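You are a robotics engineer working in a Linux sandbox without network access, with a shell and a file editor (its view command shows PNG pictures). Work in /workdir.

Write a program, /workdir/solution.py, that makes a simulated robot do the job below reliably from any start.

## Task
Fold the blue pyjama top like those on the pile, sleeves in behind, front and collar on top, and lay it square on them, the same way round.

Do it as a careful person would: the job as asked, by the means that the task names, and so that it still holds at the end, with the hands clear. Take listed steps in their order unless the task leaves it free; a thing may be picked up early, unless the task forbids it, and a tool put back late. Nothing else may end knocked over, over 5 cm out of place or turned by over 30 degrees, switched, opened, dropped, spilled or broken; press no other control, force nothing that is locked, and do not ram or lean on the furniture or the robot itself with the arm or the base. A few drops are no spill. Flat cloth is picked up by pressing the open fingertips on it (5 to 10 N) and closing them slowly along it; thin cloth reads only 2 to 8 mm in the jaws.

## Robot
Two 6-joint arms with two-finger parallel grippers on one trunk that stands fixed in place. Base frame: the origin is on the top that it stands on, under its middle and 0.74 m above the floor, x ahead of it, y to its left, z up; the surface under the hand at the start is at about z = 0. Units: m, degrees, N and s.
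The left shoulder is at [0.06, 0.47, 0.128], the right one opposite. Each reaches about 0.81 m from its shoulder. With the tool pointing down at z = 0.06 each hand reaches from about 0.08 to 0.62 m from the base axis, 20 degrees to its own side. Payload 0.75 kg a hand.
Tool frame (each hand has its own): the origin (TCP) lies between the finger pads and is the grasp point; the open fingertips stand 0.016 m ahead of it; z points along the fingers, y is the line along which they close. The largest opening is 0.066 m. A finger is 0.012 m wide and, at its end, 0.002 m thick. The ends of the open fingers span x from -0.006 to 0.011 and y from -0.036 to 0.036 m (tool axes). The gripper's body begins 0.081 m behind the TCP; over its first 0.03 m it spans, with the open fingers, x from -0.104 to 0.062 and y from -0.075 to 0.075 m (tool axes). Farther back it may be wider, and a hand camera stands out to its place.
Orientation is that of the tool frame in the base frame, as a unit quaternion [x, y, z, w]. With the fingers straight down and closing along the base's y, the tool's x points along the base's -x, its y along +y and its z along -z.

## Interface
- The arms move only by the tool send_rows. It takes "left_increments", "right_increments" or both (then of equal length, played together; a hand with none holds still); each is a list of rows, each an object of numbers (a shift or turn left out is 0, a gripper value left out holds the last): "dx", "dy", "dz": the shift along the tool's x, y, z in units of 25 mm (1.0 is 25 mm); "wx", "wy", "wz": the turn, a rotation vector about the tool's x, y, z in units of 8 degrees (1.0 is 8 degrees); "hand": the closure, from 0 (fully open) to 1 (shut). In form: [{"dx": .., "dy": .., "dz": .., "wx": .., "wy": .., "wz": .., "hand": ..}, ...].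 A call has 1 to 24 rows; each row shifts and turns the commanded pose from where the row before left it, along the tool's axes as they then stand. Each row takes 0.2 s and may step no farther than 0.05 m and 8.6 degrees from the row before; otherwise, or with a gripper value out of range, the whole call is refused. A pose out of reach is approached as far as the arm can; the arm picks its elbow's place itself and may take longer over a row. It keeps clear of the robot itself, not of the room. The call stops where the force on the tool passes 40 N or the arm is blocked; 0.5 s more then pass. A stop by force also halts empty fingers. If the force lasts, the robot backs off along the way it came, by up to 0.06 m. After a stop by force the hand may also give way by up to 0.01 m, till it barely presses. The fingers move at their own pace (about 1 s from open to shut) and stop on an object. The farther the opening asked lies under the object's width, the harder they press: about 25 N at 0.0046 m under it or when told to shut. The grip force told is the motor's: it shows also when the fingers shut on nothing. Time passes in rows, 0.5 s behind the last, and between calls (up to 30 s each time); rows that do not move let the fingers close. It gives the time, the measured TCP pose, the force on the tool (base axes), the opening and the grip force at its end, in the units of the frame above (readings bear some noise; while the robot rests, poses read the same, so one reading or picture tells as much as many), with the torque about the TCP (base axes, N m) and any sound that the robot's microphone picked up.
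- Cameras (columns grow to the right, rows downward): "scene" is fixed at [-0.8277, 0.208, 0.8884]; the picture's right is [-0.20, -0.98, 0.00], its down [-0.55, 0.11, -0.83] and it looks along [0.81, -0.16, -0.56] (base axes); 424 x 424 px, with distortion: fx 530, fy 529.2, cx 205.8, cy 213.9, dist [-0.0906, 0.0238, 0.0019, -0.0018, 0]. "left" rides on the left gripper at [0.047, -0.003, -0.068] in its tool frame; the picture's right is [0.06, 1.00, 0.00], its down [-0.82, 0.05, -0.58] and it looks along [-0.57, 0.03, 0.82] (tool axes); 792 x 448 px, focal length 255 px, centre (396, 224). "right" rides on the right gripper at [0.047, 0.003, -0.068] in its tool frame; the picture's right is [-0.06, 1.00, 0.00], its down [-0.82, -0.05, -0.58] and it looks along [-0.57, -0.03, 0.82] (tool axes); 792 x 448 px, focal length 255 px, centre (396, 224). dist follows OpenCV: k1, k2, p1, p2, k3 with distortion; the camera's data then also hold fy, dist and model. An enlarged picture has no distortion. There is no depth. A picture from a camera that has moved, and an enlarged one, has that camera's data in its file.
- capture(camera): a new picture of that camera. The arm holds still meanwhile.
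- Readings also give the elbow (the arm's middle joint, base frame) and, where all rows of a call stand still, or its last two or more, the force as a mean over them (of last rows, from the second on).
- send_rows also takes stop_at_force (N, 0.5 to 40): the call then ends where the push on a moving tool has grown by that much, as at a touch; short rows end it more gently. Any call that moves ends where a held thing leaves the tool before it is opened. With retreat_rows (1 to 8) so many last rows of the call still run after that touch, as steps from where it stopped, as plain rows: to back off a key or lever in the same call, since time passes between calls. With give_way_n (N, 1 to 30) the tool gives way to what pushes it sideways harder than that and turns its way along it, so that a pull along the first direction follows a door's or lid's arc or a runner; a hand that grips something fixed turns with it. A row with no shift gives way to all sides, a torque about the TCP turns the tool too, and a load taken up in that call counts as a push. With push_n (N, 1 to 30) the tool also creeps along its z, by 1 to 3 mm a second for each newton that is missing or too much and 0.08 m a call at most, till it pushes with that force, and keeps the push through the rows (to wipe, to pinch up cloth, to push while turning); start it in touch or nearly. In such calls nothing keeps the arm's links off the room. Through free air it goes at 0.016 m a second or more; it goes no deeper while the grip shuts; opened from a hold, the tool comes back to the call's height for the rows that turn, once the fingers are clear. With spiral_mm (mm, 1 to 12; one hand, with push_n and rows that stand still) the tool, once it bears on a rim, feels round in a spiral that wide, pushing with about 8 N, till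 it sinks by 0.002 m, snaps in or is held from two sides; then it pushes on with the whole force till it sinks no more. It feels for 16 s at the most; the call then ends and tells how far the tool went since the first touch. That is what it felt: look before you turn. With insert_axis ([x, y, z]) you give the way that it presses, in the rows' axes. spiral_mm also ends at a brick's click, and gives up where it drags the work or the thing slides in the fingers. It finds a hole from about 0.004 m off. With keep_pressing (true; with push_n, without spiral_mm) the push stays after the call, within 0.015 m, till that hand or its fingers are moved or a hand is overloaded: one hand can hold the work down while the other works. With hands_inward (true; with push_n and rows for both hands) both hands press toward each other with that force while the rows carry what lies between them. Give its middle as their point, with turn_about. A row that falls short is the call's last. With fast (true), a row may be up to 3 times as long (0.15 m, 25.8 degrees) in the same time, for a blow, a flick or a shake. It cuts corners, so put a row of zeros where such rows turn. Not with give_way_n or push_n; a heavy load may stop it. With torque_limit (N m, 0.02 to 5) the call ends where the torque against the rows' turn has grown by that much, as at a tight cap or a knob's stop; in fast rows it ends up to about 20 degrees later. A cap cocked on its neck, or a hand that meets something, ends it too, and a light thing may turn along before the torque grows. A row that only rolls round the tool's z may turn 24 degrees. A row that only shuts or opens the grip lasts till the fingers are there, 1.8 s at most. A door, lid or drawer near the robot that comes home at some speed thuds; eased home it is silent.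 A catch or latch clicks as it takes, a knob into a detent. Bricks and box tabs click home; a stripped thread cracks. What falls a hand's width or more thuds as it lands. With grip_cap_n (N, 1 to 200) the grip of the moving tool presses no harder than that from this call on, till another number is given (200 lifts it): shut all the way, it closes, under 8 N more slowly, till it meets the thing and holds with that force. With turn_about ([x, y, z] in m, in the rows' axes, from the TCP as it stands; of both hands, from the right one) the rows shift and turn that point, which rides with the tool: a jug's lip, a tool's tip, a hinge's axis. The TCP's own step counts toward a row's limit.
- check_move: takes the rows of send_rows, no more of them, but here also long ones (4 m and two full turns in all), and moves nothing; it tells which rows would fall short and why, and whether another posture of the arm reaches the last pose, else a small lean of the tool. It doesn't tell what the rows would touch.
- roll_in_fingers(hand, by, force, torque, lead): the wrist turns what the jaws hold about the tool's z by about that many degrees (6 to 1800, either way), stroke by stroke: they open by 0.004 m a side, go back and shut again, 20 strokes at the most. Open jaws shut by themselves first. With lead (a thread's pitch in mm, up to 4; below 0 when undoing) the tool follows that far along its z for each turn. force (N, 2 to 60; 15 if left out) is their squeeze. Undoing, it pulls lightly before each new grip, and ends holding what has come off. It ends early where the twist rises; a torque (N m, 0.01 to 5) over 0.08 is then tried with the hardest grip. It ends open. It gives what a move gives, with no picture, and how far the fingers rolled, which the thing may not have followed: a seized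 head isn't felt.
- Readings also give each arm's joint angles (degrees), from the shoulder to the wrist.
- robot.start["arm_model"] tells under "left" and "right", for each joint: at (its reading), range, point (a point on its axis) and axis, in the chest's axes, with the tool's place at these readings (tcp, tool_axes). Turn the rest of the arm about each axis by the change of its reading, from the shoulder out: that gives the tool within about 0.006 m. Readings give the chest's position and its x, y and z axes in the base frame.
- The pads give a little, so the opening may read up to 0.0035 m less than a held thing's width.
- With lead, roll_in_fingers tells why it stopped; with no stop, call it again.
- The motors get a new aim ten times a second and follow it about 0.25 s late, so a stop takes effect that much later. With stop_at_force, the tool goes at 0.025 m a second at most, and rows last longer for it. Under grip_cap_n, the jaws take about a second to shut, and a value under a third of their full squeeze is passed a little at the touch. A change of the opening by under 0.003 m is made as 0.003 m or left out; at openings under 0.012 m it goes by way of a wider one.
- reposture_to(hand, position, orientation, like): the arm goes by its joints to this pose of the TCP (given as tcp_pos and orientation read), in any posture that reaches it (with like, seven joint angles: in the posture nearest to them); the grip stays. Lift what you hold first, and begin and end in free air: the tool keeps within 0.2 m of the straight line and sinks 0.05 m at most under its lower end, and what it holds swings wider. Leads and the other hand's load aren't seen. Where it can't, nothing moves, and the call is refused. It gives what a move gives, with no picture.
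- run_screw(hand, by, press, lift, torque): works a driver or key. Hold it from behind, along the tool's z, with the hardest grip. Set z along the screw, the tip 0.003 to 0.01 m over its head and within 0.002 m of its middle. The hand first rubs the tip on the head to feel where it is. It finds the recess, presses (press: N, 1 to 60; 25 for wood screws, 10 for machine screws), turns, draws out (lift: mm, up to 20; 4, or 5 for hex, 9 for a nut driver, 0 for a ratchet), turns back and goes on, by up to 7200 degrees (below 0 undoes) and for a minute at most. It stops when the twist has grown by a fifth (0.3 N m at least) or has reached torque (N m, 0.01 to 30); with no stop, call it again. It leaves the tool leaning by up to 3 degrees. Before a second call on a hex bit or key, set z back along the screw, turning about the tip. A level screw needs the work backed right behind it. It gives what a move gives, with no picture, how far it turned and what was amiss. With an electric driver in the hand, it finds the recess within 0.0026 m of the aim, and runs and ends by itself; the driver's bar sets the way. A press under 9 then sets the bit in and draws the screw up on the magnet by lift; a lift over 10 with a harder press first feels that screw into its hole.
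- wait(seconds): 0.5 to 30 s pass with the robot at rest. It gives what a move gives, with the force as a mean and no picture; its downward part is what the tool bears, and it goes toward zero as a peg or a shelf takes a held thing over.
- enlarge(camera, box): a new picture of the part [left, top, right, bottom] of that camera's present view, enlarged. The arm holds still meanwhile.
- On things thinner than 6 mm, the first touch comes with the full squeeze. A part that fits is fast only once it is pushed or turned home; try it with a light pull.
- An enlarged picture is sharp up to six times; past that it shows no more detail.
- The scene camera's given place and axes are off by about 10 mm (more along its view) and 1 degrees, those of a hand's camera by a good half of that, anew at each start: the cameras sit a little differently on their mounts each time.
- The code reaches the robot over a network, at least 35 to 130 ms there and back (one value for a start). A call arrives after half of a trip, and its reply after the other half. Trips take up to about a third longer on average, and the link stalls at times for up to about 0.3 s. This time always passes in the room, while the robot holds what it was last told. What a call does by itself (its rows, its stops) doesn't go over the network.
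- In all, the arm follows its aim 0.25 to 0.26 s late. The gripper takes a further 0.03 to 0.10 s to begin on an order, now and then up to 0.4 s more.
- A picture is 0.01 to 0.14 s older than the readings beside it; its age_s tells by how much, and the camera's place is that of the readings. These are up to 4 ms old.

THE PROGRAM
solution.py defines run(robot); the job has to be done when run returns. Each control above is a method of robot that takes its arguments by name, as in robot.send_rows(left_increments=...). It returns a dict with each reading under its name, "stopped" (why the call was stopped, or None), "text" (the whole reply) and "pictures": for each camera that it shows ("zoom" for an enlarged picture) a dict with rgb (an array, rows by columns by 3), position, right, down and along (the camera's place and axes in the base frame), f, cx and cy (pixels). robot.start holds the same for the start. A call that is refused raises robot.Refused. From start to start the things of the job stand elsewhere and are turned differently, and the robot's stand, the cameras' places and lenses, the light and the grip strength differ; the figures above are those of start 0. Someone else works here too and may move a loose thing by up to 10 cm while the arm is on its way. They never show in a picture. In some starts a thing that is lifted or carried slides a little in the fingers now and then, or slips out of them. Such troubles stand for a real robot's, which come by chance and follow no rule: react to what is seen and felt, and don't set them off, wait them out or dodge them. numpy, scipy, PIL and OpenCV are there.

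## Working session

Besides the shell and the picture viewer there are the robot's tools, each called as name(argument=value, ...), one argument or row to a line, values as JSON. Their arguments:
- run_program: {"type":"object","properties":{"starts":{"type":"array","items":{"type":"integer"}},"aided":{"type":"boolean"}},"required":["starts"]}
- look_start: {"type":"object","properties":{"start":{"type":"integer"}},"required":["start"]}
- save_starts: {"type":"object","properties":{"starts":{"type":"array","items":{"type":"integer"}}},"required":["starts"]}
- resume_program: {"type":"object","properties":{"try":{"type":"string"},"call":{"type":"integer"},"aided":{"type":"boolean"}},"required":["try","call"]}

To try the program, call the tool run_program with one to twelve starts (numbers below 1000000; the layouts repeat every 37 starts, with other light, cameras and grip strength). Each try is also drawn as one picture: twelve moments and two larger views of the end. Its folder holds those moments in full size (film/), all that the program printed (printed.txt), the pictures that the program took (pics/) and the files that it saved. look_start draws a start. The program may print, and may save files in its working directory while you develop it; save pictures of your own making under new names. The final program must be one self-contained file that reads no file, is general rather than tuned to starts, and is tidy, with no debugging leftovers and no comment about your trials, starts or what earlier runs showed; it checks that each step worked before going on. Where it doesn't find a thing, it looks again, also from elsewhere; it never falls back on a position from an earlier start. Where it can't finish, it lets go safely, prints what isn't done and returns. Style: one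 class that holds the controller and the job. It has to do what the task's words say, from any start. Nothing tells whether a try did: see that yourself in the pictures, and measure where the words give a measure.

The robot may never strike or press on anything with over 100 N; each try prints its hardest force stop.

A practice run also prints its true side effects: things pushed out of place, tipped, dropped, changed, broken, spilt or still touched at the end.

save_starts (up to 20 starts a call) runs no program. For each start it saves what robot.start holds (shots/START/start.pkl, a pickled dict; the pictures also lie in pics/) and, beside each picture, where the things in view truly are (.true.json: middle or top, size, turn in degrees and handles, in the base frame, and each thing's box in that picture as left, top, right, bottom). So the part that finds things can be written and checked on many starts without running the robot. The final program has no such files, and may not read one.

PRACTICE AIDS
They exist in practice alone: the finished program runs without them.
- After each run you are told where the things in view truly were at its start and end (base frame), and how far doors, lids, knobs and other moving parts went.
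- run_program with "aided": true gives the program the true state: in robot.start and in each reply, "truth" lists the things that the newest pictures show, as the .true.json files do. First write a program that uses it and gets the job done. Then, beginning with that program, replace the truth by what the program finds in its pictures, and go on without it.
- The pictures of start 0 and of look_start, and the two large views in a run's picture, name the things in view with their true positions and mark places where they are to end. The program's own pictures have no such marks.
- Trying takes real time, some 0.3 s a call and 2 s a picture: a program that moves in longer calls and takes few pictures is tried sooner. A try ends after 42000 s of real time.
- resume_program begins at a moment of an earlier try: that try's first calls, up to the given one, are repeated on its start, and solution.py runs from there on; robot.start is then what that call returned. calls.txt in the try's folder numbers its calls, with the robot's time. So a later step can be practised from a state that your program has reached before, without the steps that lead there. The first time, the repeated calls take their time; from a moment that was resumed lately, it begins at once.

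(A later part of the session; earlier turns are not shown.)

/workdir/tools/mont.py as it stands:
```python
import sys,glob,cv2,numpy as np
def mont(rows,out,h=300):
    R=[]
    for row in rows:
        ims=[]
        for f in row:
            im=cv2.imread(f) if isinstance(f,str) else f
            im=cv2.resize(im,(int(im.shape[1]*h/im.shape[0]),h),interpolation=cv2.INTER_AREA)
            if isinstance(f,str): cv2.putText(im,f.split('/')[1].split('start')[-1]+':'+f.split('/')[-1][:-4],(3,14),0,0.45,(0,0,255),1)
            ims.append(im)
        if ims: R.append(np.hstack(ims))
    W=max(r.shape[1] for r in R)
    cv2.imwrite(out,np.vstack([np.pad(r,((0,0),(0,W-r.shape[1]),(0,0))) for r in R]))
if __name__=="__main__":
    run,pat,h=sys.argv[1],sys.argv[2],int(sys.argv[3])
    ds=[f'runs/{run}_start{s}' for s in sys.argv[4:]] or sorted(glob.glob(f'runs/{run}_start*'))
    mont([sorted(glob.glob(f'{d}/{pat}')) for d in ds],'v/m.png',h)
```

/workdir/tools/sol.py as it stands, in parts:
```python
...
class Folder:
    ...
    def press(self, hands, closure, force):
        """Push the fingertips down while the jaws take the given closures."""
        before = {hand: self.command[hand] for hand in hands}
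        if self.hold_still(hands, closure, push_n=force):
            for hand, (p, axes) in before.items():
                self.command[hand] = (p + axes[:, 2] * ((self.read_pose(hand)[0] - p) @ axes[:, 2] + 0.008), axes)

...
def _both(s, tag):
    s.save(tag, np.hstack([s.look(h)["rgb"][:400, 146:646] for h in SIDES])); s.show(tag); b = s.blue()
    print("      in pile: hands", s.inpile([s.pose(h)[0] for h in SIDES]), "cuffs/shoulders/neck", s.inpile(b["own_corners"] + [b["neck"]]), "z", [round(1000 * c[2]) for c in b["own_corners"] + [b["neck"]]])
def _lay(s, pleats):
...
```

View /workdir/v/a.png

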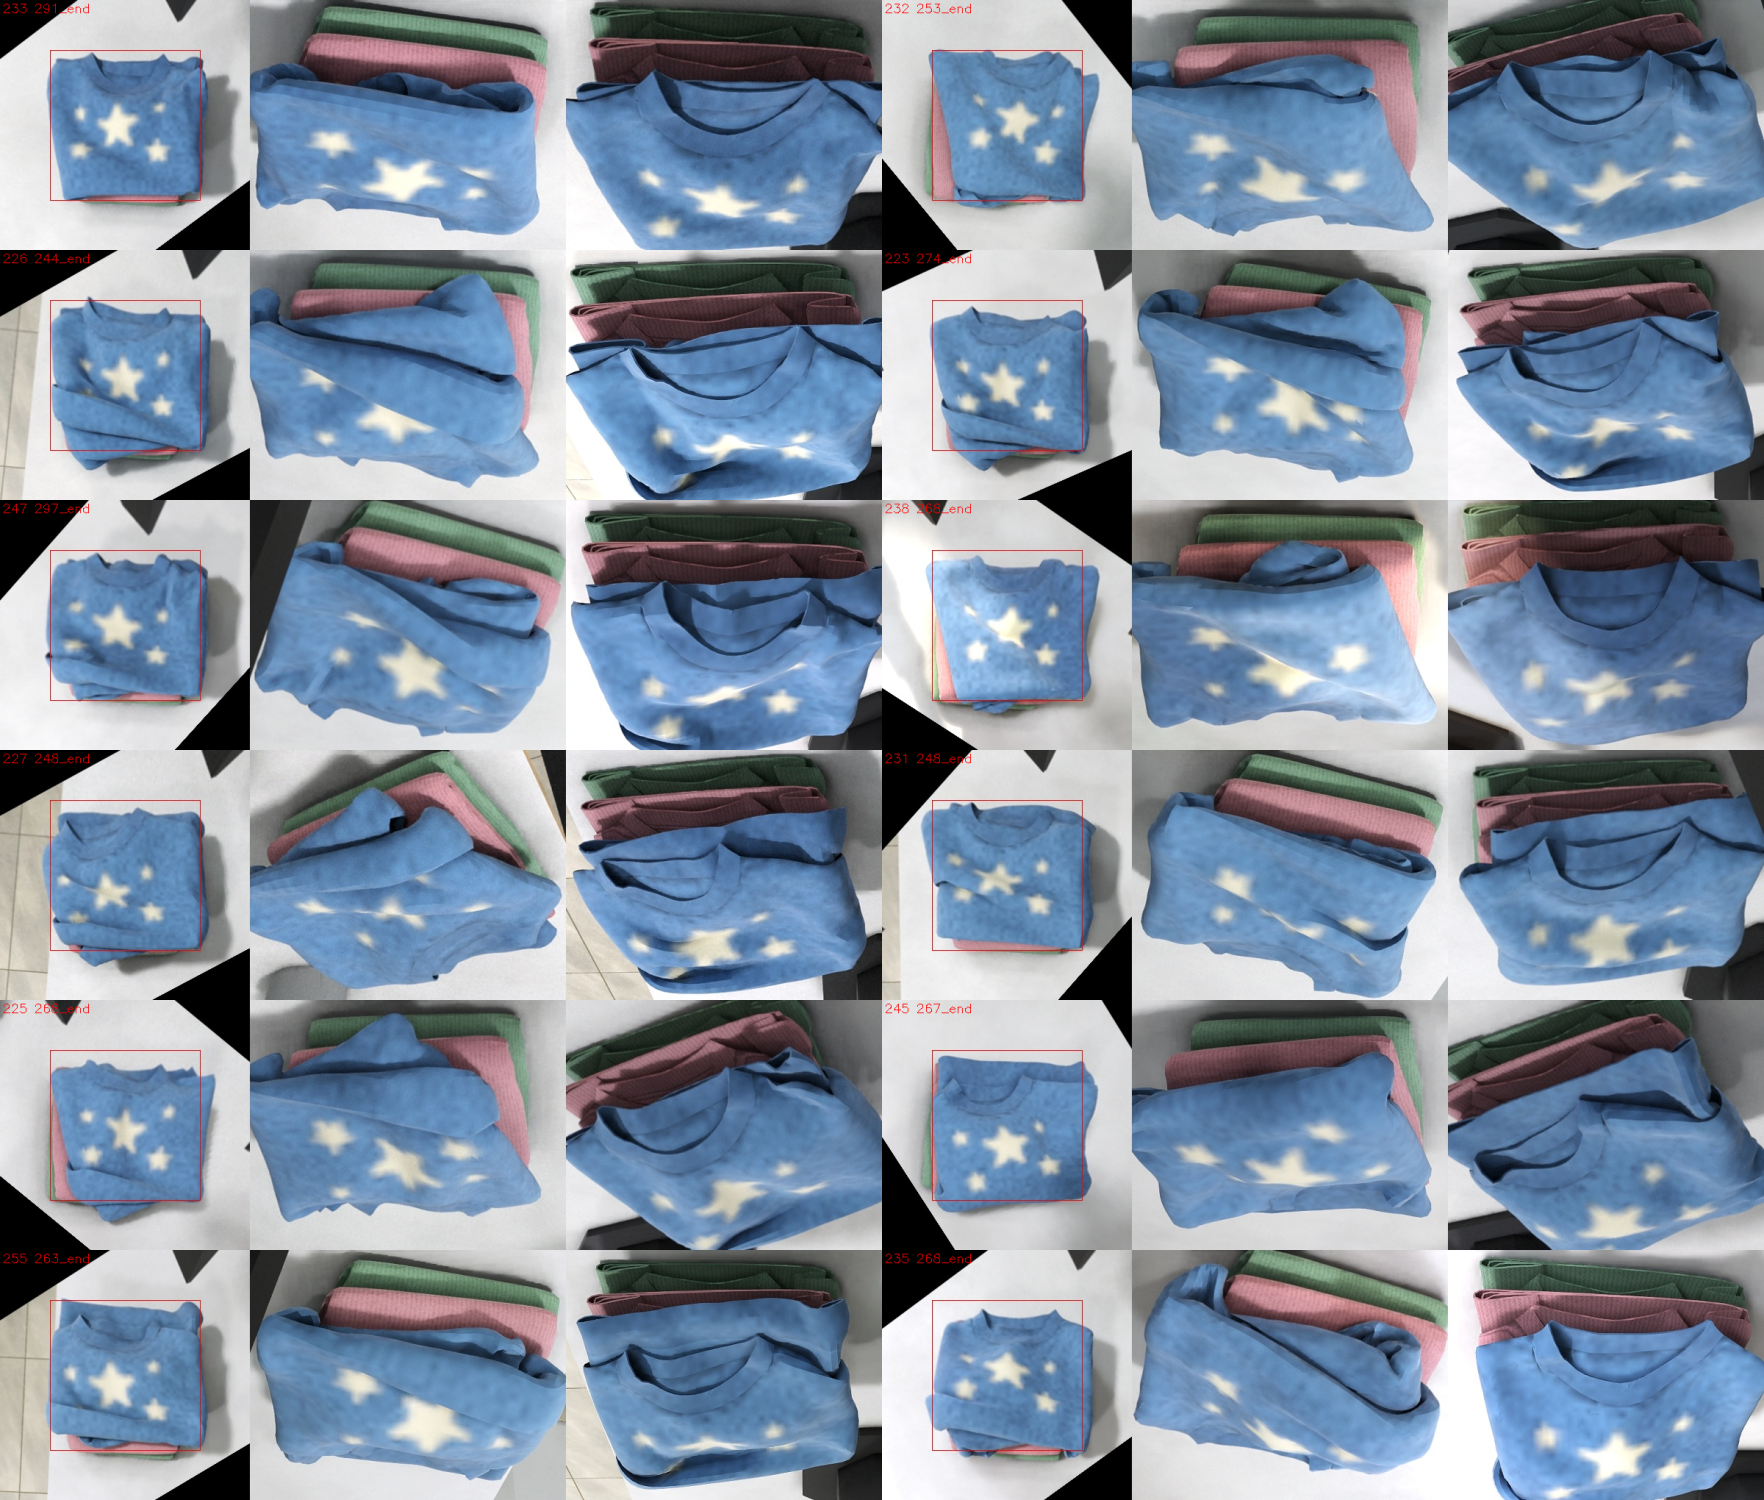

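View /workdir/runs/022_start233/film.png

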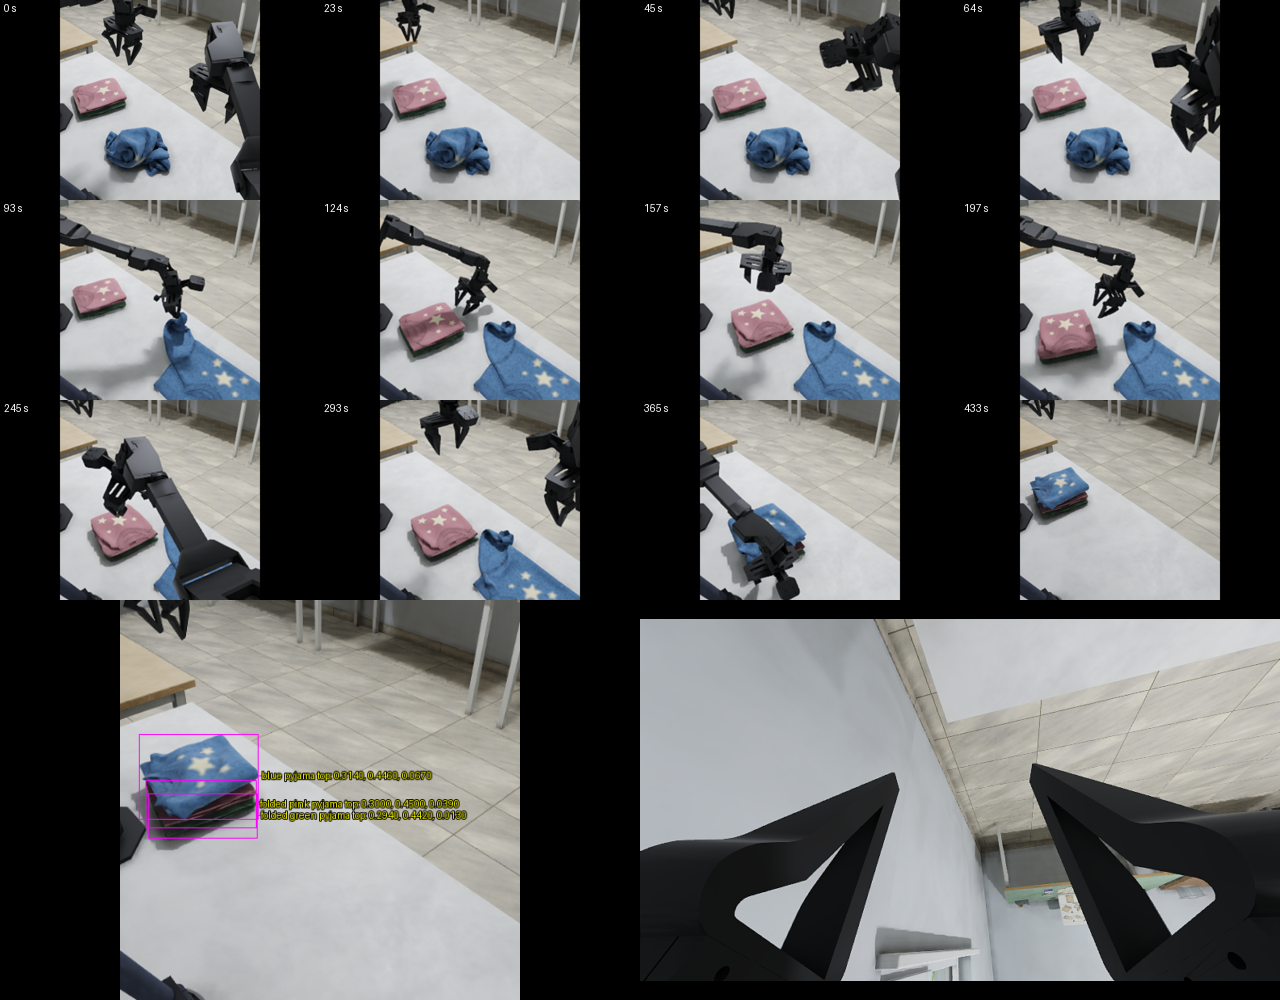

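```bash
cd /workdir
for s in 233 232 226 223 247 238 227 231 225 245 255 235; do echo "== $s"; grep -E "^(RESULT)" runs/022_start$s/log.txt | cut -c1-230; done; python3 tools/pk.py 022 'hang,z0,z1,z2,z3,z4' 200 a 233 226 232
```

```text
== 233
RESULT corners [[-99, 92], [-81, -106], [98, -95], [104, 92]] own [[-45, 43], [20, -35], [81, 54], [-72, 71], [-3, 89]] centre [[-1, -14]] 0.067 top 0.095 open 0.23 pile [  0.245   0.207 177.   ] [  0.254   0.207 176.   ]
RESULT corners [[96, -96], [103, 94], [-101, 90], [-80, -108]] own [[-45, 42], [21, -34], [81, 55], [-73, 70], [-4, 89]] centre [[-1, -15]] 0.067 top 0.094 open 0.23 pile [ 0.3   0.45 79.  ] [ 0.294  0.442 79.   ]
== 232
RESULT corners [[-109, 97], [-64, -107], [108, -101], [111, 82]] own [[-37, 21], [-29, -46], [86, 53], [-82, 105], [21, 97]] centre [[6, -4]] 0.065 top 0.096 open 0.23 pile [ 0.27  -0.214  2.   ] [ 0.259 -0.213 -3.   ]
RESULT corners [[-68, -104], [102, -105], [107, 84], [-110, 96]] own [[-39, 21], [-28, -47], [86, 51], [-85, 103], [19, 99]] centre [[4, -5]] 0.064 top 0.094 open 0.24 pile [  0.22   -0.292 -62.   ] [  0.222  -0.279 -59.   ]
== 226
RESULT corners [[-93, 93], [-65, -121], [105, -100], [106, 91]] own [[-17, 85], [-37, -43], [84, 45], [-56, 63], [3, 89]] centre [[5, -11]] 0.066 top 0.11 open 0.24 pile [   0.254    0.209 -174.   ] [   0.268    0.216 -177.   ]
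RESULT corners [[-74, -104], [109, -101], [106, 92], [-90, 92]] own [[-14, 84], [-35, -44], [93, 44], [-51, 63], [7, 89]] centre [[9, -10]] 0.064 top 0.109 open 0.24 pile [ 0.137  0.197 86.   ] [ 0.133  0.177 83.   ]
== 223
RESULT corners [[-100, 78], [-76, -101], [102, -106], [109, 82]] own [[-24, 89], [-19, -37], [69, 37], [-65, 53], [2, 77]] centre [[2, -14]] 0.066 top 0.105 open 0.23 pile [   0.252    0.195 -170.   ] [   0.264    0.202 -175.   ]
RESULT corners [[99, -107], [108, 84], [-100, 76], [-72, -107]] own [[-26, 89], [-19, -37], [69, 37], [-66, 53], [0, 79]] centre [[0, -13]] 0.066 top 0.102 open 0.23 pile [ 0.295  0.261 75.   ] [ 0.292  0.256 75.   ]
== 247
RESULT corners [[-90, 92], [-69, -106], [101, -98], [107, 89]] own [[-24, 67], [-2, -82], [72, 46], [-62, 69], [2, 85]] centre [[-5, -10]] 0.068 top 0.109 open 0.23 pile [   0.259    0.218 -179.   ] [   0.27     0.226 -180.   ]
RESULT corners [[98, -106], [105, 88], [-92, 89], [-69, -105]] own [[-24, 67], [-3, -82], [69, 44], [-62, 69], [3, 85]] centre [[-5, -11]] 0.067 top 0.108 open 0.23 pile [ 0.315  0.404 68.   ] [ 0.309  0.398 67.   ]
== 238
RESULT corners [[-114, 78], [-64, -104], [106, -98], [102, 86]] own [[-41, 63], [2, -58], [89, 59], [-75, 83], [6, 87]] centre [[9, -12]] 0.065 top 0.093 open 0.23 pile [ 0.262 -0.196 -1.   ] [ 0.251 -0.194 -4.   ]
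RESULT corners [[-68, -103], [109, -94], [93, 88], [-115, 74]] own [[-40, 65], [0, -58], [87, 57], [-77, 82], [6, 89]] centre [[8, -12]] 0.065 top 0.092 open 0.24 pile [  0.236  -0.281 -89.   ] [  0.232  -0.271 -88.   ]
== 227
RESULT corners [[-96, 83], [-55, -121], [100, -105], [100, 92]] own [[4, 74], [8, -45], [88, 38], [-50, 35], [-27, 67]] centre [[1, -20]] 0.066 top 0.101 open 0.24 pile [   0.239    0.19  -174.   ] [   0.251    0.197 -173.   ]
RESULT corners [[103, -106], [102, 86], [-93, 84], [-80, -97]] own [[7, 74], [11, -45], [94, 36], [-47, 36], [-22, 67]] centre [[4, -20]] 0.065 top 0.097 open 0.24 pile [ 0.194  0.198 70.   ] [ 0.191  0.186 77.   ]
== 231
RESULT corners [[-93, -85], [96, -104], [118, 82], [-80, 103]] own [[-71, 84], [24, -41], [74, 38], [-76, 56], [1, 80]] centre [[-2, -7]] 0.067 top 0.102 open 0.23 pile [   0.266    0.195 -180.   ] [  0.279   0.198 177.   ]
RESULT corners [[-94, -84], [100, -92], [107, 85], [-81, 104]] own [[-72, 86], [22, -41], [73, 39], [-78, 58], [0, 83]] centre [[-3, -5]] 0.067 top 0.101 open 0.23 pile [  0.21    0.234 111.   ] [  0.221   0.216 114.   ]
== 225
RESULT corners [[-103, 73], [-64, -107], [105, -105], [92, 83]] own [[-49, 51], [46, -41], [91, 49], [-45, 67], [-3, 81]] centre [[8, -19]] 0.065 top 0.097 open 0.23 pile [ 0.263 -0.203  6.   ] [ 0.25  -0.213  2.   ]
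RESULT corners [[94, -109], [98, 82], [-103, 74], [-66, -106]] own [[-48, 52], [47, -42], [94, 45], [-44, 68], [-2, 81]] centre [[8, -19]] 0.064 top 0.096 open 0.22 pile [  0.222  -0.292 -99.   ] [   0.229   -0.29  -104.   ]
== 245
RESULT corners [[-95, 93], [-87, -120], [99, -98], [107, 86]] own [[-53, -36], [21, -62], [96, 31], [-25, -1], [-27, 51]] centre [[-2, -29]] 0.069 top 0.099 open 0.24 pile [ 0.279 -0.203  9.   ] [ 0.267 -0.21   3.   ]
RESULT corners [[-94, -110], [90, -101], [111, 83], [-93, 91]] own [[-52, -36], [21, -63], [97, 29], [-24, -3], [-26, 50]] centre [[-2, -31]] 0.068 top 0.098 open 0.23 pile [  0.251  -0.255 -87.   ] [  0.245  -0.247 -91.   ]
== 255
RESULT corners [[-93, 111], [-92, -83], [103, -97], [102, 102]] own [[-50, 62], [29, 4], [68, 30], [-41, 29], [-12, 68]] centre [[-3, -13]] 0.068 top 0.108 open 0.24 pile [   0.229    0.201 -177.   ] [  0.239   0.203 179.   ]
RESULT corners [[-91, -84], [105, -94], [90, 105], [-91, 108]] own [[-49, 62], [30, 4], [68, 32], [-40, 29], [-13, 69]] centre [[-2, -12]] 0.067 top 0.106 open 0.23 pile [  0.073   0.241 102.   ] [  0.081   0.227 100.   ]
== 235
RESULT corners [[-94, 76], [-65, -107], [103, -104], [115, 66]] own [[-21, 68], [-38, -61], [66, 45], [-33, 50], [7, 90]] centre [[-5, -29]] 0.071 top 0.12 open 0.22 pile [  0.241   0.207 178.   ] [  0.25    0.208 176.   ]
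RESULT corners [[-68, -111], [101, -109], [116, 60], [-95, 73]] own [[-23, 65], [-41, -64], [66, 42], [-36, 46], [7, 87]] centre [[-8, -33]] 0.07 top 0.118 open 0.23 pile [  0.314   0.512 118.   ] [  0.33    0.499 115.   ]
```

View /workdir/v/a.png

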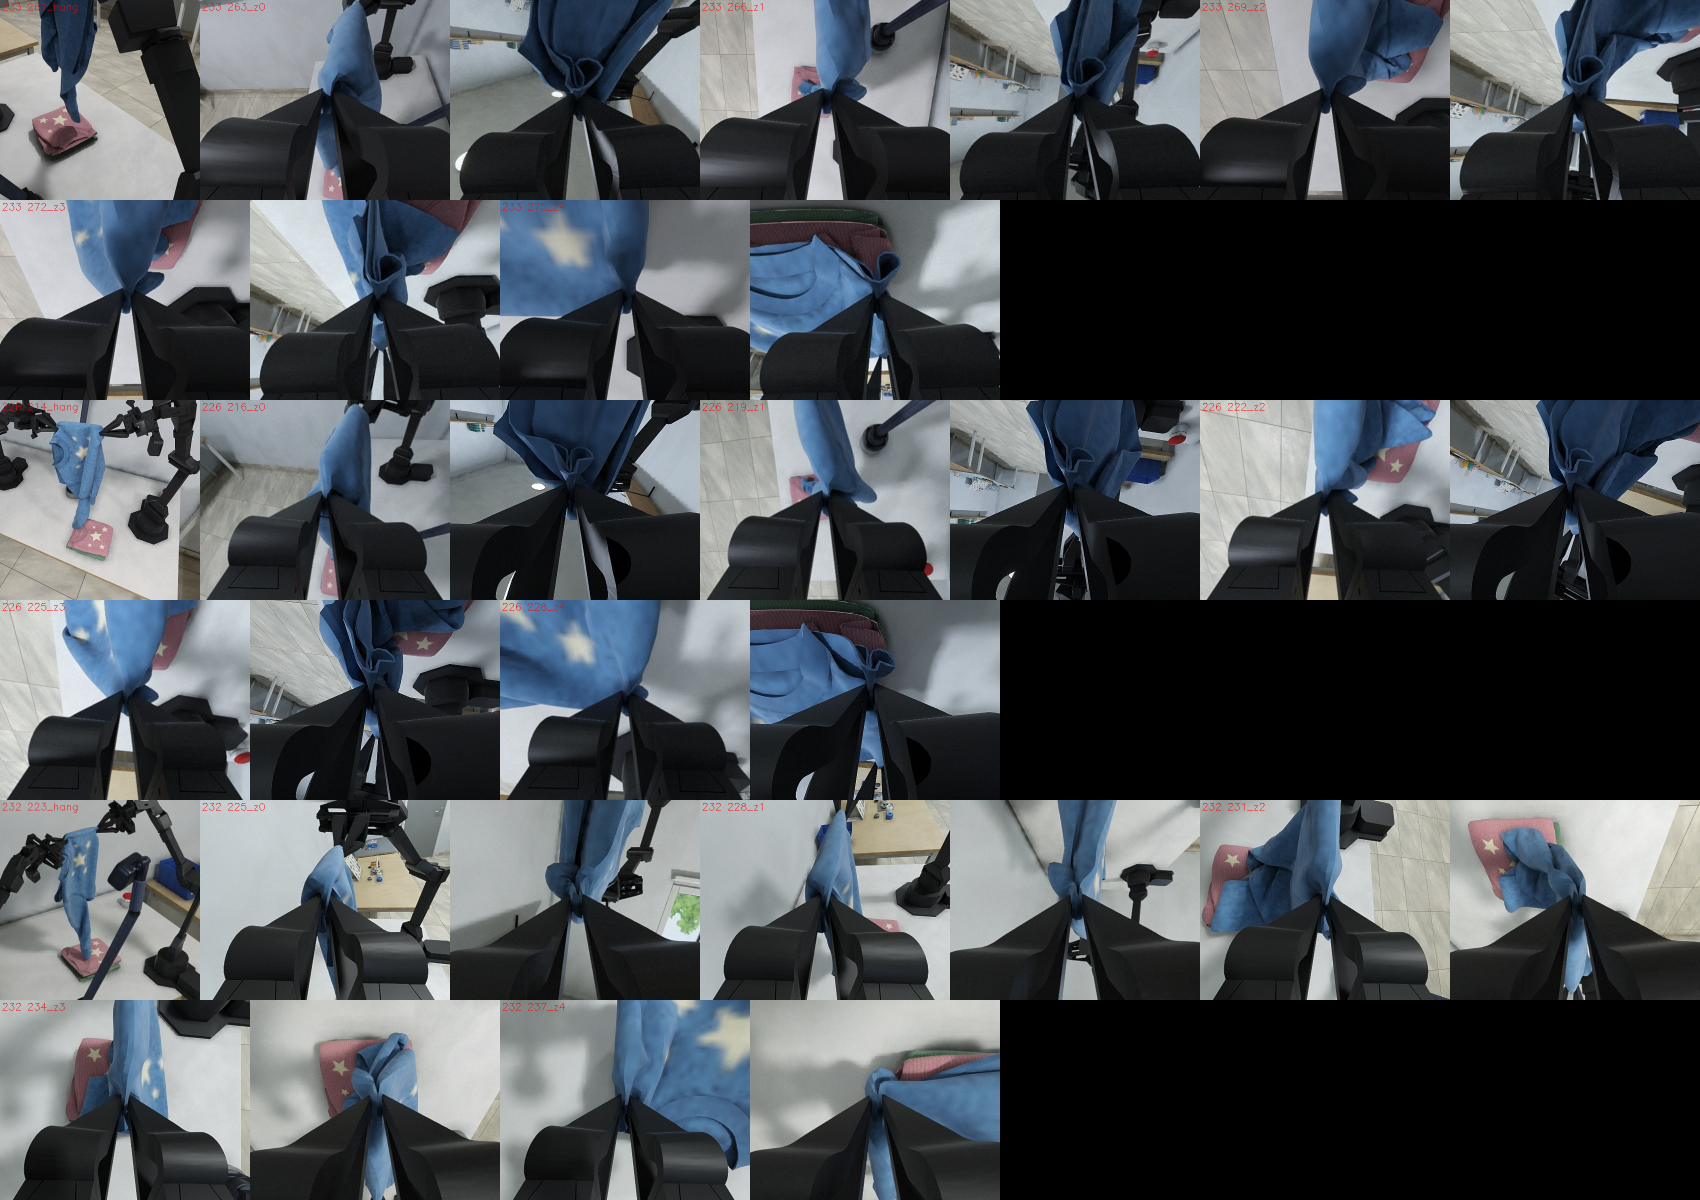

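```bash
cd /workdir && for s in 233 232 226 223 247 238 227 231 225 245 255 235; do echo "== $s"; grep -A1 -E "^\[(z0|z1|z2|z3|z4)\]" runs/022_start$s/log.txt | grep -v "^--" | sed -e 's/F\[[^]]*\]//g; s/ t=.*wall=[0-9]*//; s/ #[0-9]*//; s/      in pile: hands//; s/cuffs.shoulders.neck//' | paste - - | cut -c1-260; done; python3 - <<'EOF'
import cv2,glob,numpy as np
ims=[]
for s in "233 232 226 223 247 238 227 231 225 245 255 235".split():
    im=cv2.imread(glob.glob(f'runs/022_start{s}/s*_hang.jpg')[0]); h=im.shape[0]
    im=cv2.resize(im[:int(h*.85),int(h*.2):int(h*.75)],(310,480),interpolation=cv2.INTER_AREA); cv2.putText(im,s,(3,20),0,.7,(0,0,255),2); ims.append(im)
cv2.imwrite('v/a.png',np.vstack([np.hstack(ims[:6]),np.hstack(ims[6:])]))
EOF
```

```text
== 233
[z0] | l [0.248 0.192 0.599] e[  7.  -5. -10.]  g6.2 | r [0.231 0.032 0.59 ] e[-1. -5.  5.]  g4.2	 [[-3, 14], [5, 175]]  [[-56, 53], [-7, 10], [15, 148], [-25, 145], [-23, 177]] z [78, 303, 562, 338, 502]
[z1] | l [0.157 0.209 0.483] e[-0.  1.  0.]  g5.9 | r [0.149 0.051 0.468] e[ 1. -2.  8.]  g4.2	 [[88, 2], [88, 161]]  [[-46, 43], [103, -10], [100, 138], [83, 122], [81, 169]] z [60, 168, 430, 202, 365]
[z2] | l [0.388 0.256 0.28 ] e[-2. -2. -3.]  g5.9 | r [0.367 0.105 0.266] e[ 1. -2.  5.]  g4.2	 [[-140, -56], [-127, 95]]  [[-46, 43], [19, -35], [-117, 75], [-73, 71], [-132, 106]] z [56, 60, 225, 53, 160]
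[z3] | l [0.28  0.28  0.232] e[ 3. -2. -7.]  g5.9 | r [0.267 0.133 0.215] e[  6.   2. -10.]  g4.2	 [[-32, -74], [-26, 73]]  [[-46, 43], [19, -35], [-16, 57], [-73, 72], [-43, 88]] z [56, 60, 171, 53, 108]
[z4] | l [0.164 0.293 0.097] e[ 3. -3. -1.]  g5.9 | r [0.16  0.147 0.099] e[8. 1. 2.]  g4.2	 [[86, -82], [82, 65]]  [[-45, 43], [20, -35], [84, 54], [-72, 70], [-2, 89]] z [56, 58, 54, 53, 59]
== 232
[z0] | l [ 0.267 -0.046  0.585] e[ 2.  2. -0.]  g4.2 | r [ 0.276 -0.204  0.598] e[  9.   2. -10.]  g6.3	 [[2, 168], [7, 10]]  [[-38, 32], [13, -2], [29, 159], [-23, 170], [-20, 189]] z [64, 312, 580, 348, 515]
[z1] | l [ 0.35  -0.056  0.462] e[-0.  1.  5.]  g4.2 | r [ 0.352 -0.215  0.479] e[-2. -3. -2.]  g6.3	 [[85, 155], [82, -4]]  [[-41, 23], [87, -23], [110, 143], [77, 162], [72, 183]] z [58, 179, 449, 217, 384]
[z2] | l [ 0.142 -0.126  0.264] e[2. 2. 3.]  g4.2 | r [ 0.128 -0.275  0.277] e[ 2.  2. -6.]  g6.3	 [[-125, 92], [-144, -56]]  [[-41, 23], [-31, -46], [-108, 76], [-75, 116], [-149, 116]] z [57, 53, 234, 50, 175]
[z3] | l [ 0.242 -0.141  0.223] e[-2.  2. -2.]  g4.2 | r [ 0.237 -0.292  0.233] e[-4.  0. -6.]  g6.3	 [[-25, 74], [-36, -77]]  [[-40, 23], [-30, -46], [-8, 57], [-82, 111], [-46, 106]] z [57, 53, 190, 51, 136]
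[z4] | l [ 0.352 -0.15   0.097] e[-2. -1.  1.]  g4.2 | r [ 0.359 -0.294  0.097] e[ 0.  4. -1.]  g6.3	 [[84, 61], [86, -83]]  [[-37, 21], [-29, -46], [92, 49], [-82, 104], [22, 97]] z [57, 53, 64, 53, 60]
== 226
[z0] | l [0.251 0.202 0.603] e[ 6. -1. -6.]  g3.8 | r [0.257 0.043 0.588] e[-7. -1.  3.]  g4.3	 [[4, 7], [14, 166]]  [[-11, 117], [-30, 23], [32, 135], [-8, 117], [-18, 166]] z [88, 310, 565, 348, 505]
[z1] | l [0.161 0.201 0.486] e[-0.  2.  4.]  g3.8 | r [0.178 0.05  0.452] e[-1.  6. -8.]  g4.3	 [[93, -2], [92, 150]]  [[-16, 85], [79, -10], [113, 116], [85, 83], [70, 150]] z [56, 179, 418, 199, 351]
[z2] | l [0.378 0.288 0.285] e[-3. -0.  2.]  g3.8 | r [0.375 0.135 0.258] e[-7. -1. -2.]  g4.3	 [[-132, -66], [-113, 86]]  [[-18, 85], [-40, -43], [-105, 54], [-57, 66], [-138, 100]] z [54, 54, 219, 53, 160]
[z3] | l [0.267 0.291 0.237] e[ 1. -0. -2.]  g3.8 | r [0.277 0.141 0.227] e[-1. -0.  2.]  g4.3	 [[-22, -80], [-15, 70]]  [[-18, 85], [-40, -43], [-3, 46], [-57, 67], [-56, 92]] z [54, 54, 185, 53, 132]
[z4] | l [0.149 0.284 0.102] e[ 0. -1.  4.]  g3.8 | r [0.167 0.134 0.099] e[ 1. -3.  1.]  g4.3	 [[97, -85], [94, 65]]  [[-17, 85], [-37, -43], [88, 46], [-56, 63], [5, 91]] z [53, 53, 58, 54, 65]
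== 223
[z0] | l [0.245 0.178 0.602] e[  1. -11.  -6.]  g6.2 | r [0.266 0.034 0.587] e[-4.  3.  2.]  g3.6	 [[10, 15], [12, 161]]  [[-12, 102], [-35, 32], [28, 137], [-11, 121], [-26, 163]] z [78, 310, 558, 343, 507]
[z1] | l [0.158 0.183 0.486] e[-3.  1.  4.]  g4.9 | r [0.182 0.029 0.462] e[-4.  1.  2.]  g3.6	 [[95, -2], [95, 153]]  [[-24, 90], [73, -6], [112, 124], [84, 104], [81, 155]] z [55, 179, 424, 200, 364]
[z2] | l [0.374 0.281 0.292] e[-2. -1.  9.]  g4.8 | r [0.381 0.131 0.26 ] e[-4.  1. -0.]  g3.6	 [[-134, -66], [-117, 84]]  [[-26, 88], [-21, -38], [-109, 53], [-68, 57], [-134, 91]] z [56, 54, 218, 63, 162]
[z3] | l [0.264 0.276 0.239] e[ 3. -3.  0.]  g4.8 | r [0.278 0.132 0.207] e[ -0.   3. -19.]  g3.6	 [[-24, -78], [-16, 67]]  [[-26, 88], [-21, -38], [-4, 39], [-70, 54], [-64, 76]] z [56, 54, 161, 62, 114]
[z4] | l [0.145 0.267 0.107] e[ 1. -1.  9.]  g4.8 | r [0.17  0.122 0.101] e[1. 2. 3.]  g3.5	 [[93, -90], [94, 58]]  [[-24, 89], [-19, -37], [74, 38], [-65, 53], [5, 78]] z [56, 53, 65, 62, 71]
== 247
[z0] | l [0.266 0.212 0.594] e[ 8. -2. -9.]  g4.8 | r [0.258 0.055 0.592] e[-3.  1.  2.]  g3.8	 [[-7, 6], [4, 163]]  [[-24, 92], [23, -4], [17, 131], [-20, 128], [-21, 164]] z [80, 306, 562, 351, 511]
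[z1] | l [0.178 0.214 0.469] e[ 5. -5. -9.]  g4.6 | r [0.173 0.064 0.467] e[-3. -0.  3.]  g3.8	 [[81, 3], [89, 153]]  [[-24, 67], [103, -22], [105, 127], [55, 140], [75, 167]] z [57, 164, 425, 210, 375]
[z2] | l [0.404 0.296 0.275] e[-3. -1. -3.]  g4.6 | r [0.381 0.148 0.266] e[-3.  1.  2.]  g3.8	 [[-147, -76], [-120, 72]]  [[-24, 67], [-10, -83], [-103, 42], [-64, 70], [-133, 85]] z [57, 53, 224, 55, 175]
[z3] | l [0.295 0.301 0.226] e[  5.  -3. -10.]  g4.6 | r [0.283 0.159 0.208] e[  2.   5. -20.]  g3.8	 [[-38, -82], [-23, 60]]  [[-24, 67], [-10, -83], [-10, 34], [-63, 70], [-54, 75]] z [57, 53, 160, 54, 115]
[z4] | l [0.176 0.302 0.096] e[ 5. -4. -2.]  g4.6 | r [0.178 0.158 0.104] e[5. 1. 6.]  g3.8	 [[82, -85], [82, 58]]  [[-24, 67], [-2, -82], [76, 46], [-62, 69], [6, 82]] z [57, 53, 61, 53, 70]
== 238
[z0] | l [ 0.267 -0.03   0.588] e[-0. -4. -2.]  g4.3 | r [ 0.274 -0.19   0.592] e[  8.  -3. -11.]  g3.4	 [[2, 166], [11, 6]]  [[-36, 70], [25, 0], [21, 143], [-20, 173], [0, 182]] z [55, 301, 584, 339, 506]
[z1] | l [ 0.351 -0.041  0.463] e[-0. -2. -0.]  g4.3 | r [ 0.351 -0.202  0.473] e[ 1. -6. -4.]  g3.4	 [[87, 157], [89, -5]]  [[-40, 64], [95, -21], [103, 135], [71, 146], [82, 171]] z [56, 170, 447, 203, 372]
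[z2] | l [ 0.145 -0.117  0.272] e[1. 0. 6.]  g4.2 | r [ 0.119 -0.267  0.271] e[ 3. -0. -7.]  g3.4	 [[-118, 77], [-141, -73]]  [[-41, 63], [0, -57], [-114, 62], [-74, 88], [-144, 97]] z [53, 54, 241, 53, 172]
[z3] | l [ 0.242 -0.127  0.23 ] e[-4. -1.  1.]  g4.2 | r [ 0.232 -0.28   0.23 ] e[-2. -4. -6.]  g3.4	 [[-21, 69], [-29, -85]]  [[-41, 63], [0, -57], [-13, 55], [-75, 87], [-41, 90]] z [53, 54, 199, 53, 129]
[z4] | l [ 0.351 -0.13   0.1  ] e[-3.  0.  4.]  g4.2 | r [ 0.354 -0.28   0.097] e[ 1.  1. -1.]  g3.4	 [[88, 67], [93, -83]]  [[-41, 63], [2, -58], [94, 55], [-75, 83], [7, 86]] z [53, 54, 69, 53, 56]
== 227
[z0] | l [0.237 0.18  0.601] e[ 0. -7. -2.]  g3.8 | r [0.255 0.028 0.595] e[-3.  1.  4.]  g3.5	 [[3, 9], [1, 163]]  [[2, 100], [63, 37], [32, 131], [-3, 112], [-26, 161]] z [82, 325, 574, 340, 499]
[z1] | l [0.15  0.185 0.482] e[-4.  3.  4.]  g3.5 | r [0.169 0.029 0.47 ] e[-4.  2.  5.]  g3.5	 [[89, -4], [87, 153]]  [[4, 74], [151, 4], [108, 121], [68, 108], [63, 149]] z [58, 186, 432, 199, 355]
[z2] | l [0.372 0.29  0.288] e[-4.  3. 10.]  g3.5 | r [0.364 0.133 0.264] e[-5.  0. -1.]  g3.5	 [[-142, -85], [-119, 69]]  [[4, 74], [19, -32], [-102, 40], [-52, 36], [-129, 62]] z [58, 67, 233, 59, 139]
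[z3] | l [0.26  0.284 0.237] e[1. 4. 1.]  g3.5 | r [0.264 0.129 0.23 ] e[-3.  1.  2.]  g3.5	 [[-30, -91], [-19, 63]]  [[4, 74], [16, -47], [-6, 37], [-51, 37], [-66, 67]] z [58, 63, 190, 57, 107]
[z4] | l [0.144 0.274 0.105] e[4. 6. 7.]  g3.5 | r [0.16  0.122 0.104] e[0. 1. 6.]  g3.5	 [[85, -94], [86, 60]]  [[4, 74], [9, -45], [91, 39], [-50, 35], [-26, 67]] z [58, 58, 58, 55, 67]
== 231
[z0] | l [0.266 0.186 0.598] e[ 6. -6. -6.]  g4.8 | r [0.265 0.033 0.593] e[ 0. -0.  3.]  g4.1	 [[0, 9], [1, 162]]  [[-49, 92], [44, 25], [23, 129], [-10, 128], [-15, 168]] z [78, 308, 563, 349, 512]
[z1] | l [0.173 0.196 0.485] e[-3.  1.  8.]  g4.8 | r [0.181 0.04  0.471] e[ 1. -2.  6.]  g4.1	 [[93, -1], [85, 155]]  [[-71, 84], [149, 20], [111, 121], [82, 117], [78, 160]] z [56, 182, 432, 213, 377]
[z2] | l [0.405 0.279 0.281] e[-5.  2.  3.]  g4.8 | r [0.387 0.127 0.27 ] e[-0. -0.  5.]  g4.1	 [[-139, -84], [-121, 68]]  [[-72, 84], [18, -40], [-103, 38], [-82, 54], [-124, 84]] z [55, 60, 229, 72, 178]
[z3] | l [0.294 0.282 0.235] e[ 3.  0. -1.]  g4.6 | r [0.289 0.137 0.211] e[  5.   5. -17.]  g4.1	 [[-28, -87], [-23, 58]]  [[-72, 84], [17, -40], [-6, 27], [-83, 54], [-45, 70]] z [54, 59, 166, 70, 116]
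[z4] | l [0.174 0.283 0.103] e[2. 1. 5.]  g4.6 | r [0.18  0.136 0.105] e[3. 1. 8.]  g4.1	 [[92, -88], [86, 59]]  [[-71, 84], [24, -41], [78, 38], [-75, 56], [4, 81]] z [54, 54, 64, 70, 69]
== 225
[z0] | l [ 0.243 -0.035  0.58 ] e[-3.  0. -1.]  g2.6 | r [ 0.258 -0.192  0.614] e[-4.  1.  1.]  g3.8	 [[-2, 169], [-4, 12]]  [[-53, 73], [56, 7], [20, 150], [-29, 140], [7, 156]] z [77, 326, 570, 341, 496]
[z1] | l [ 0.326 -0.04   0.451] e[-4. -3. -3.]  g2.6 | r [ 0.342 -0.191  0.49 ] e[-5. -0.  4.]  g3.8	 [[80, 155], [80, 4]]  [[-45, 61], [147, -1], [104, 136], [82, 106], [97, 154]] z [65, 191, 433, 196, 355]
[z2] | l [ 0.12  -0.111  0.251] e[ 1.  3. -6.]  g2.6 | r [ 0.134 -0.26   0.289] e[1. 0. 1.]  g3.6	 [[-133, 106], [-134, -43]]  [[-48, 55], [39, -27], [-123, 81], [-40, 75], [-134, 111]] z [54, 71, 221, 53, 144]
[z3] | l [ 0.228 -0.126  0.222] e[-3.  1. -0.]  g2.6 | r [ 0.244 -0.279  0.248] e[-2. -3.  6.]  g3.6	 [[-27, 80], [-27, -74]]  [[-49, 51], [43, -41], [-19, 55], [-46, 68], [-45, 85]] z [54, 68, 192, 55, 119]
[z4] | l [ 0.342 -0.126  0.099] e[-1.  2.  2.]  g2.6 | r [ 0.36  -0.277  0.106] e[-0. -0.  8.]  g3.6	 [[86, 68], [89, -84]]  [[-49, 51], [47, -41], [93, 51], [-45, 67], [0, 80]] z [54, 61, 73, 53, 57]
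== 245
[z0] | l [ 0.252 -0.042  0.579] e[-4.  1. -1.]  g3.4 | r [ 0.267 -0.202  0.61 ] e[-5. -4. -2.]  g3.4	 [[-2, 163], [-11, 3]]  [[-57, -17], [35, -17], [18, 137], [-8, 79], [-20, 135]] z [77, 323, 587, 324, 467]
[z1] | l [ 0.336 -0.043  0.452] e[-5. -0. -1.]  g3.4 | r [ 0.348 -0.198  0.491] e[-10.  -5.   5.]  g3.4	 [[81, 150], [69, -6]]  [[-53, -35], [114, -42], [100, 120], [92, 46], [76, 118]] z [57, 194, 450, 189, 331]
[z2] | l [ 0.127 -0.121  0.255] e[-3.  3. -2.]  g3.4 | r [ 0.148 -0.267  0.284] e[-0.  3. -4.]  g3.4	 [[-138, 104], [-139, -43]]  [[-53, -35], [17, -61], [-127, 71], [-26, 1], [-141, 72]] z [55, 69, 237, 67, 120]
[z3] | l [ 0.237 -0.131  0.22 ] e[-5.  5. -2.]  g3.4 | r [ 0.253 -0.28   0.238] e[-8.  2. -4.]  g3.4	 [[-30, 77], [-37, -72]]  [[-53, -36], [17, -61], [-18, 44], [-26, -1], [-74, 58]] z [55, 69, 202, 68, 96]
[z4] | l [ 0.35  -0.132  0.102] e[-5.  0.  6.]  g3.4 | r [ 0.372 -0.272  0.099] e[-4.  8.  1.]  g3.4	 [[82, 59], [81, -83]]  [[-53, -36], [21, -62], [92, 31], [-25, -2], [-26, 51]] z [55, 63, 80, 66, 59]
== 255
[z0] | l [0.225 0.19  0.6  ] e[  9.   1. -14.]  g4.1 | r [0.226 0.034 0.588] e[ 2. -5.  7.]  g2.9	 [[4, 11], [11, 167]]  [[-21, 94], [59, 47], [24, 123], [14, 92], [-18, 144]] z [89, 316, 572, 345, 497]
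[z1] | l [0.131 0.199 0.487] e[-1.  8.  0.]  g4.0 | r [0.14  0.045 0.459] e[ 1. -1.  4.]  g2.9	 [[98, -3], [97, 151]]  [[-49, 64], [157, 26], [112, 108], [99, 59], [68, 121]] z [57, 188, 429, 202, 350]
[z2] | l [0.35  0.252 0.286] e[-3.  2. -2.]  g4.0 | r [0.36  0.105 0.256] e[ 2. -4.  0.]  g2.9	 [[-123, -45], [-126, 103]]  [[-50, 63], [26, 8], [-116, 64], [-41, 30], [-150, 81]] z [53, 85, 226, 63, 142]
[z3] | l [0.244 0.273 0.231] e[  3.   0. -11.]  g4.0 | r [0.253 0.13  0.201] e[  5.  -0. -22.]  g2.9	 [[-19, -71], [-20, 72]]  [[-50, 63], [23, 5], [-13, 35], [-43, 29], [-40, 65]] z [53, 87, 164, 63, 93]
[z4] | l [0.128 0.279 0.09 ] e[ 2. -1. -8.]  g4.0 | r [0.139 0.135 0.1  ] e[ 6. -3.  2.]  g2.9	 [[97, -83], [93, 61]]  [[-50, 62], [30, 4], [73, 33], [-41, 29], [-11, 70]] z [53, 76, 64, 61, 66]
== 235
[z0] | l [0.246 0.2   0.601] e[  4.   3. -11.]  g4.8 | r [0.23  0.036 0.588] e[-5. -4.  7.]  g4.0	 [[-5, 6], [5, 171]]  [[-31, 81], [-40, 13], [25, 128], [51, 107], [-17, 143]] z [92, 332, 554, 351, 489]
[z1] | l [0.154 0.216 0.484] e[-4.  9. -3.]  g4.6 | r [0.147 0.053 0.459] e[-3. -1.  5.]  g4.0	 [[87, -6], [88, 157]]  [[-22, 69], [57, -18], [106, 117], [121, 82], [94, 147]] z [58, 202, 413, 201, 350]
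[z2] | l [0.376 0.248 0.287] e[-6.  2. -1.]  g4.6 | r [0.374 0.093 0.26 ] e[-1. -3.  4.]  g4.0	 [[-133, -46], [-137, 109]]  [[-22, 68], [-38, -61], [-121, 72], [-34, 52], [-128, 108]] z [58, 53, 210, 65, 151]
[z3] | l [0.276 0.282 0.234] e[ 3.  4. -8.]  g4.5 | r [0.267 0.128 0.223] e[ 1. -1.  0.]  g4.0	 [[-33, -76], [-29, 78]]  [[-22, 68], [-38, -61], [-19, 49], [-35, 51], [-40, 90]] z [58, 53, 167, 66, 114]
[z4] | l [0.163 0.296 0.098] e[ 3. -0. -0.]  g4.6 | r [0.158 0.149 0.107] e[ 5.  2. 10.]  g4.0	 [[81, -86], [80, 61]]  [[-20, 68], [-38, -61], [68, 46], [-33, 49], [8, 90]] z [57, 53, 58, 61, 54]
```

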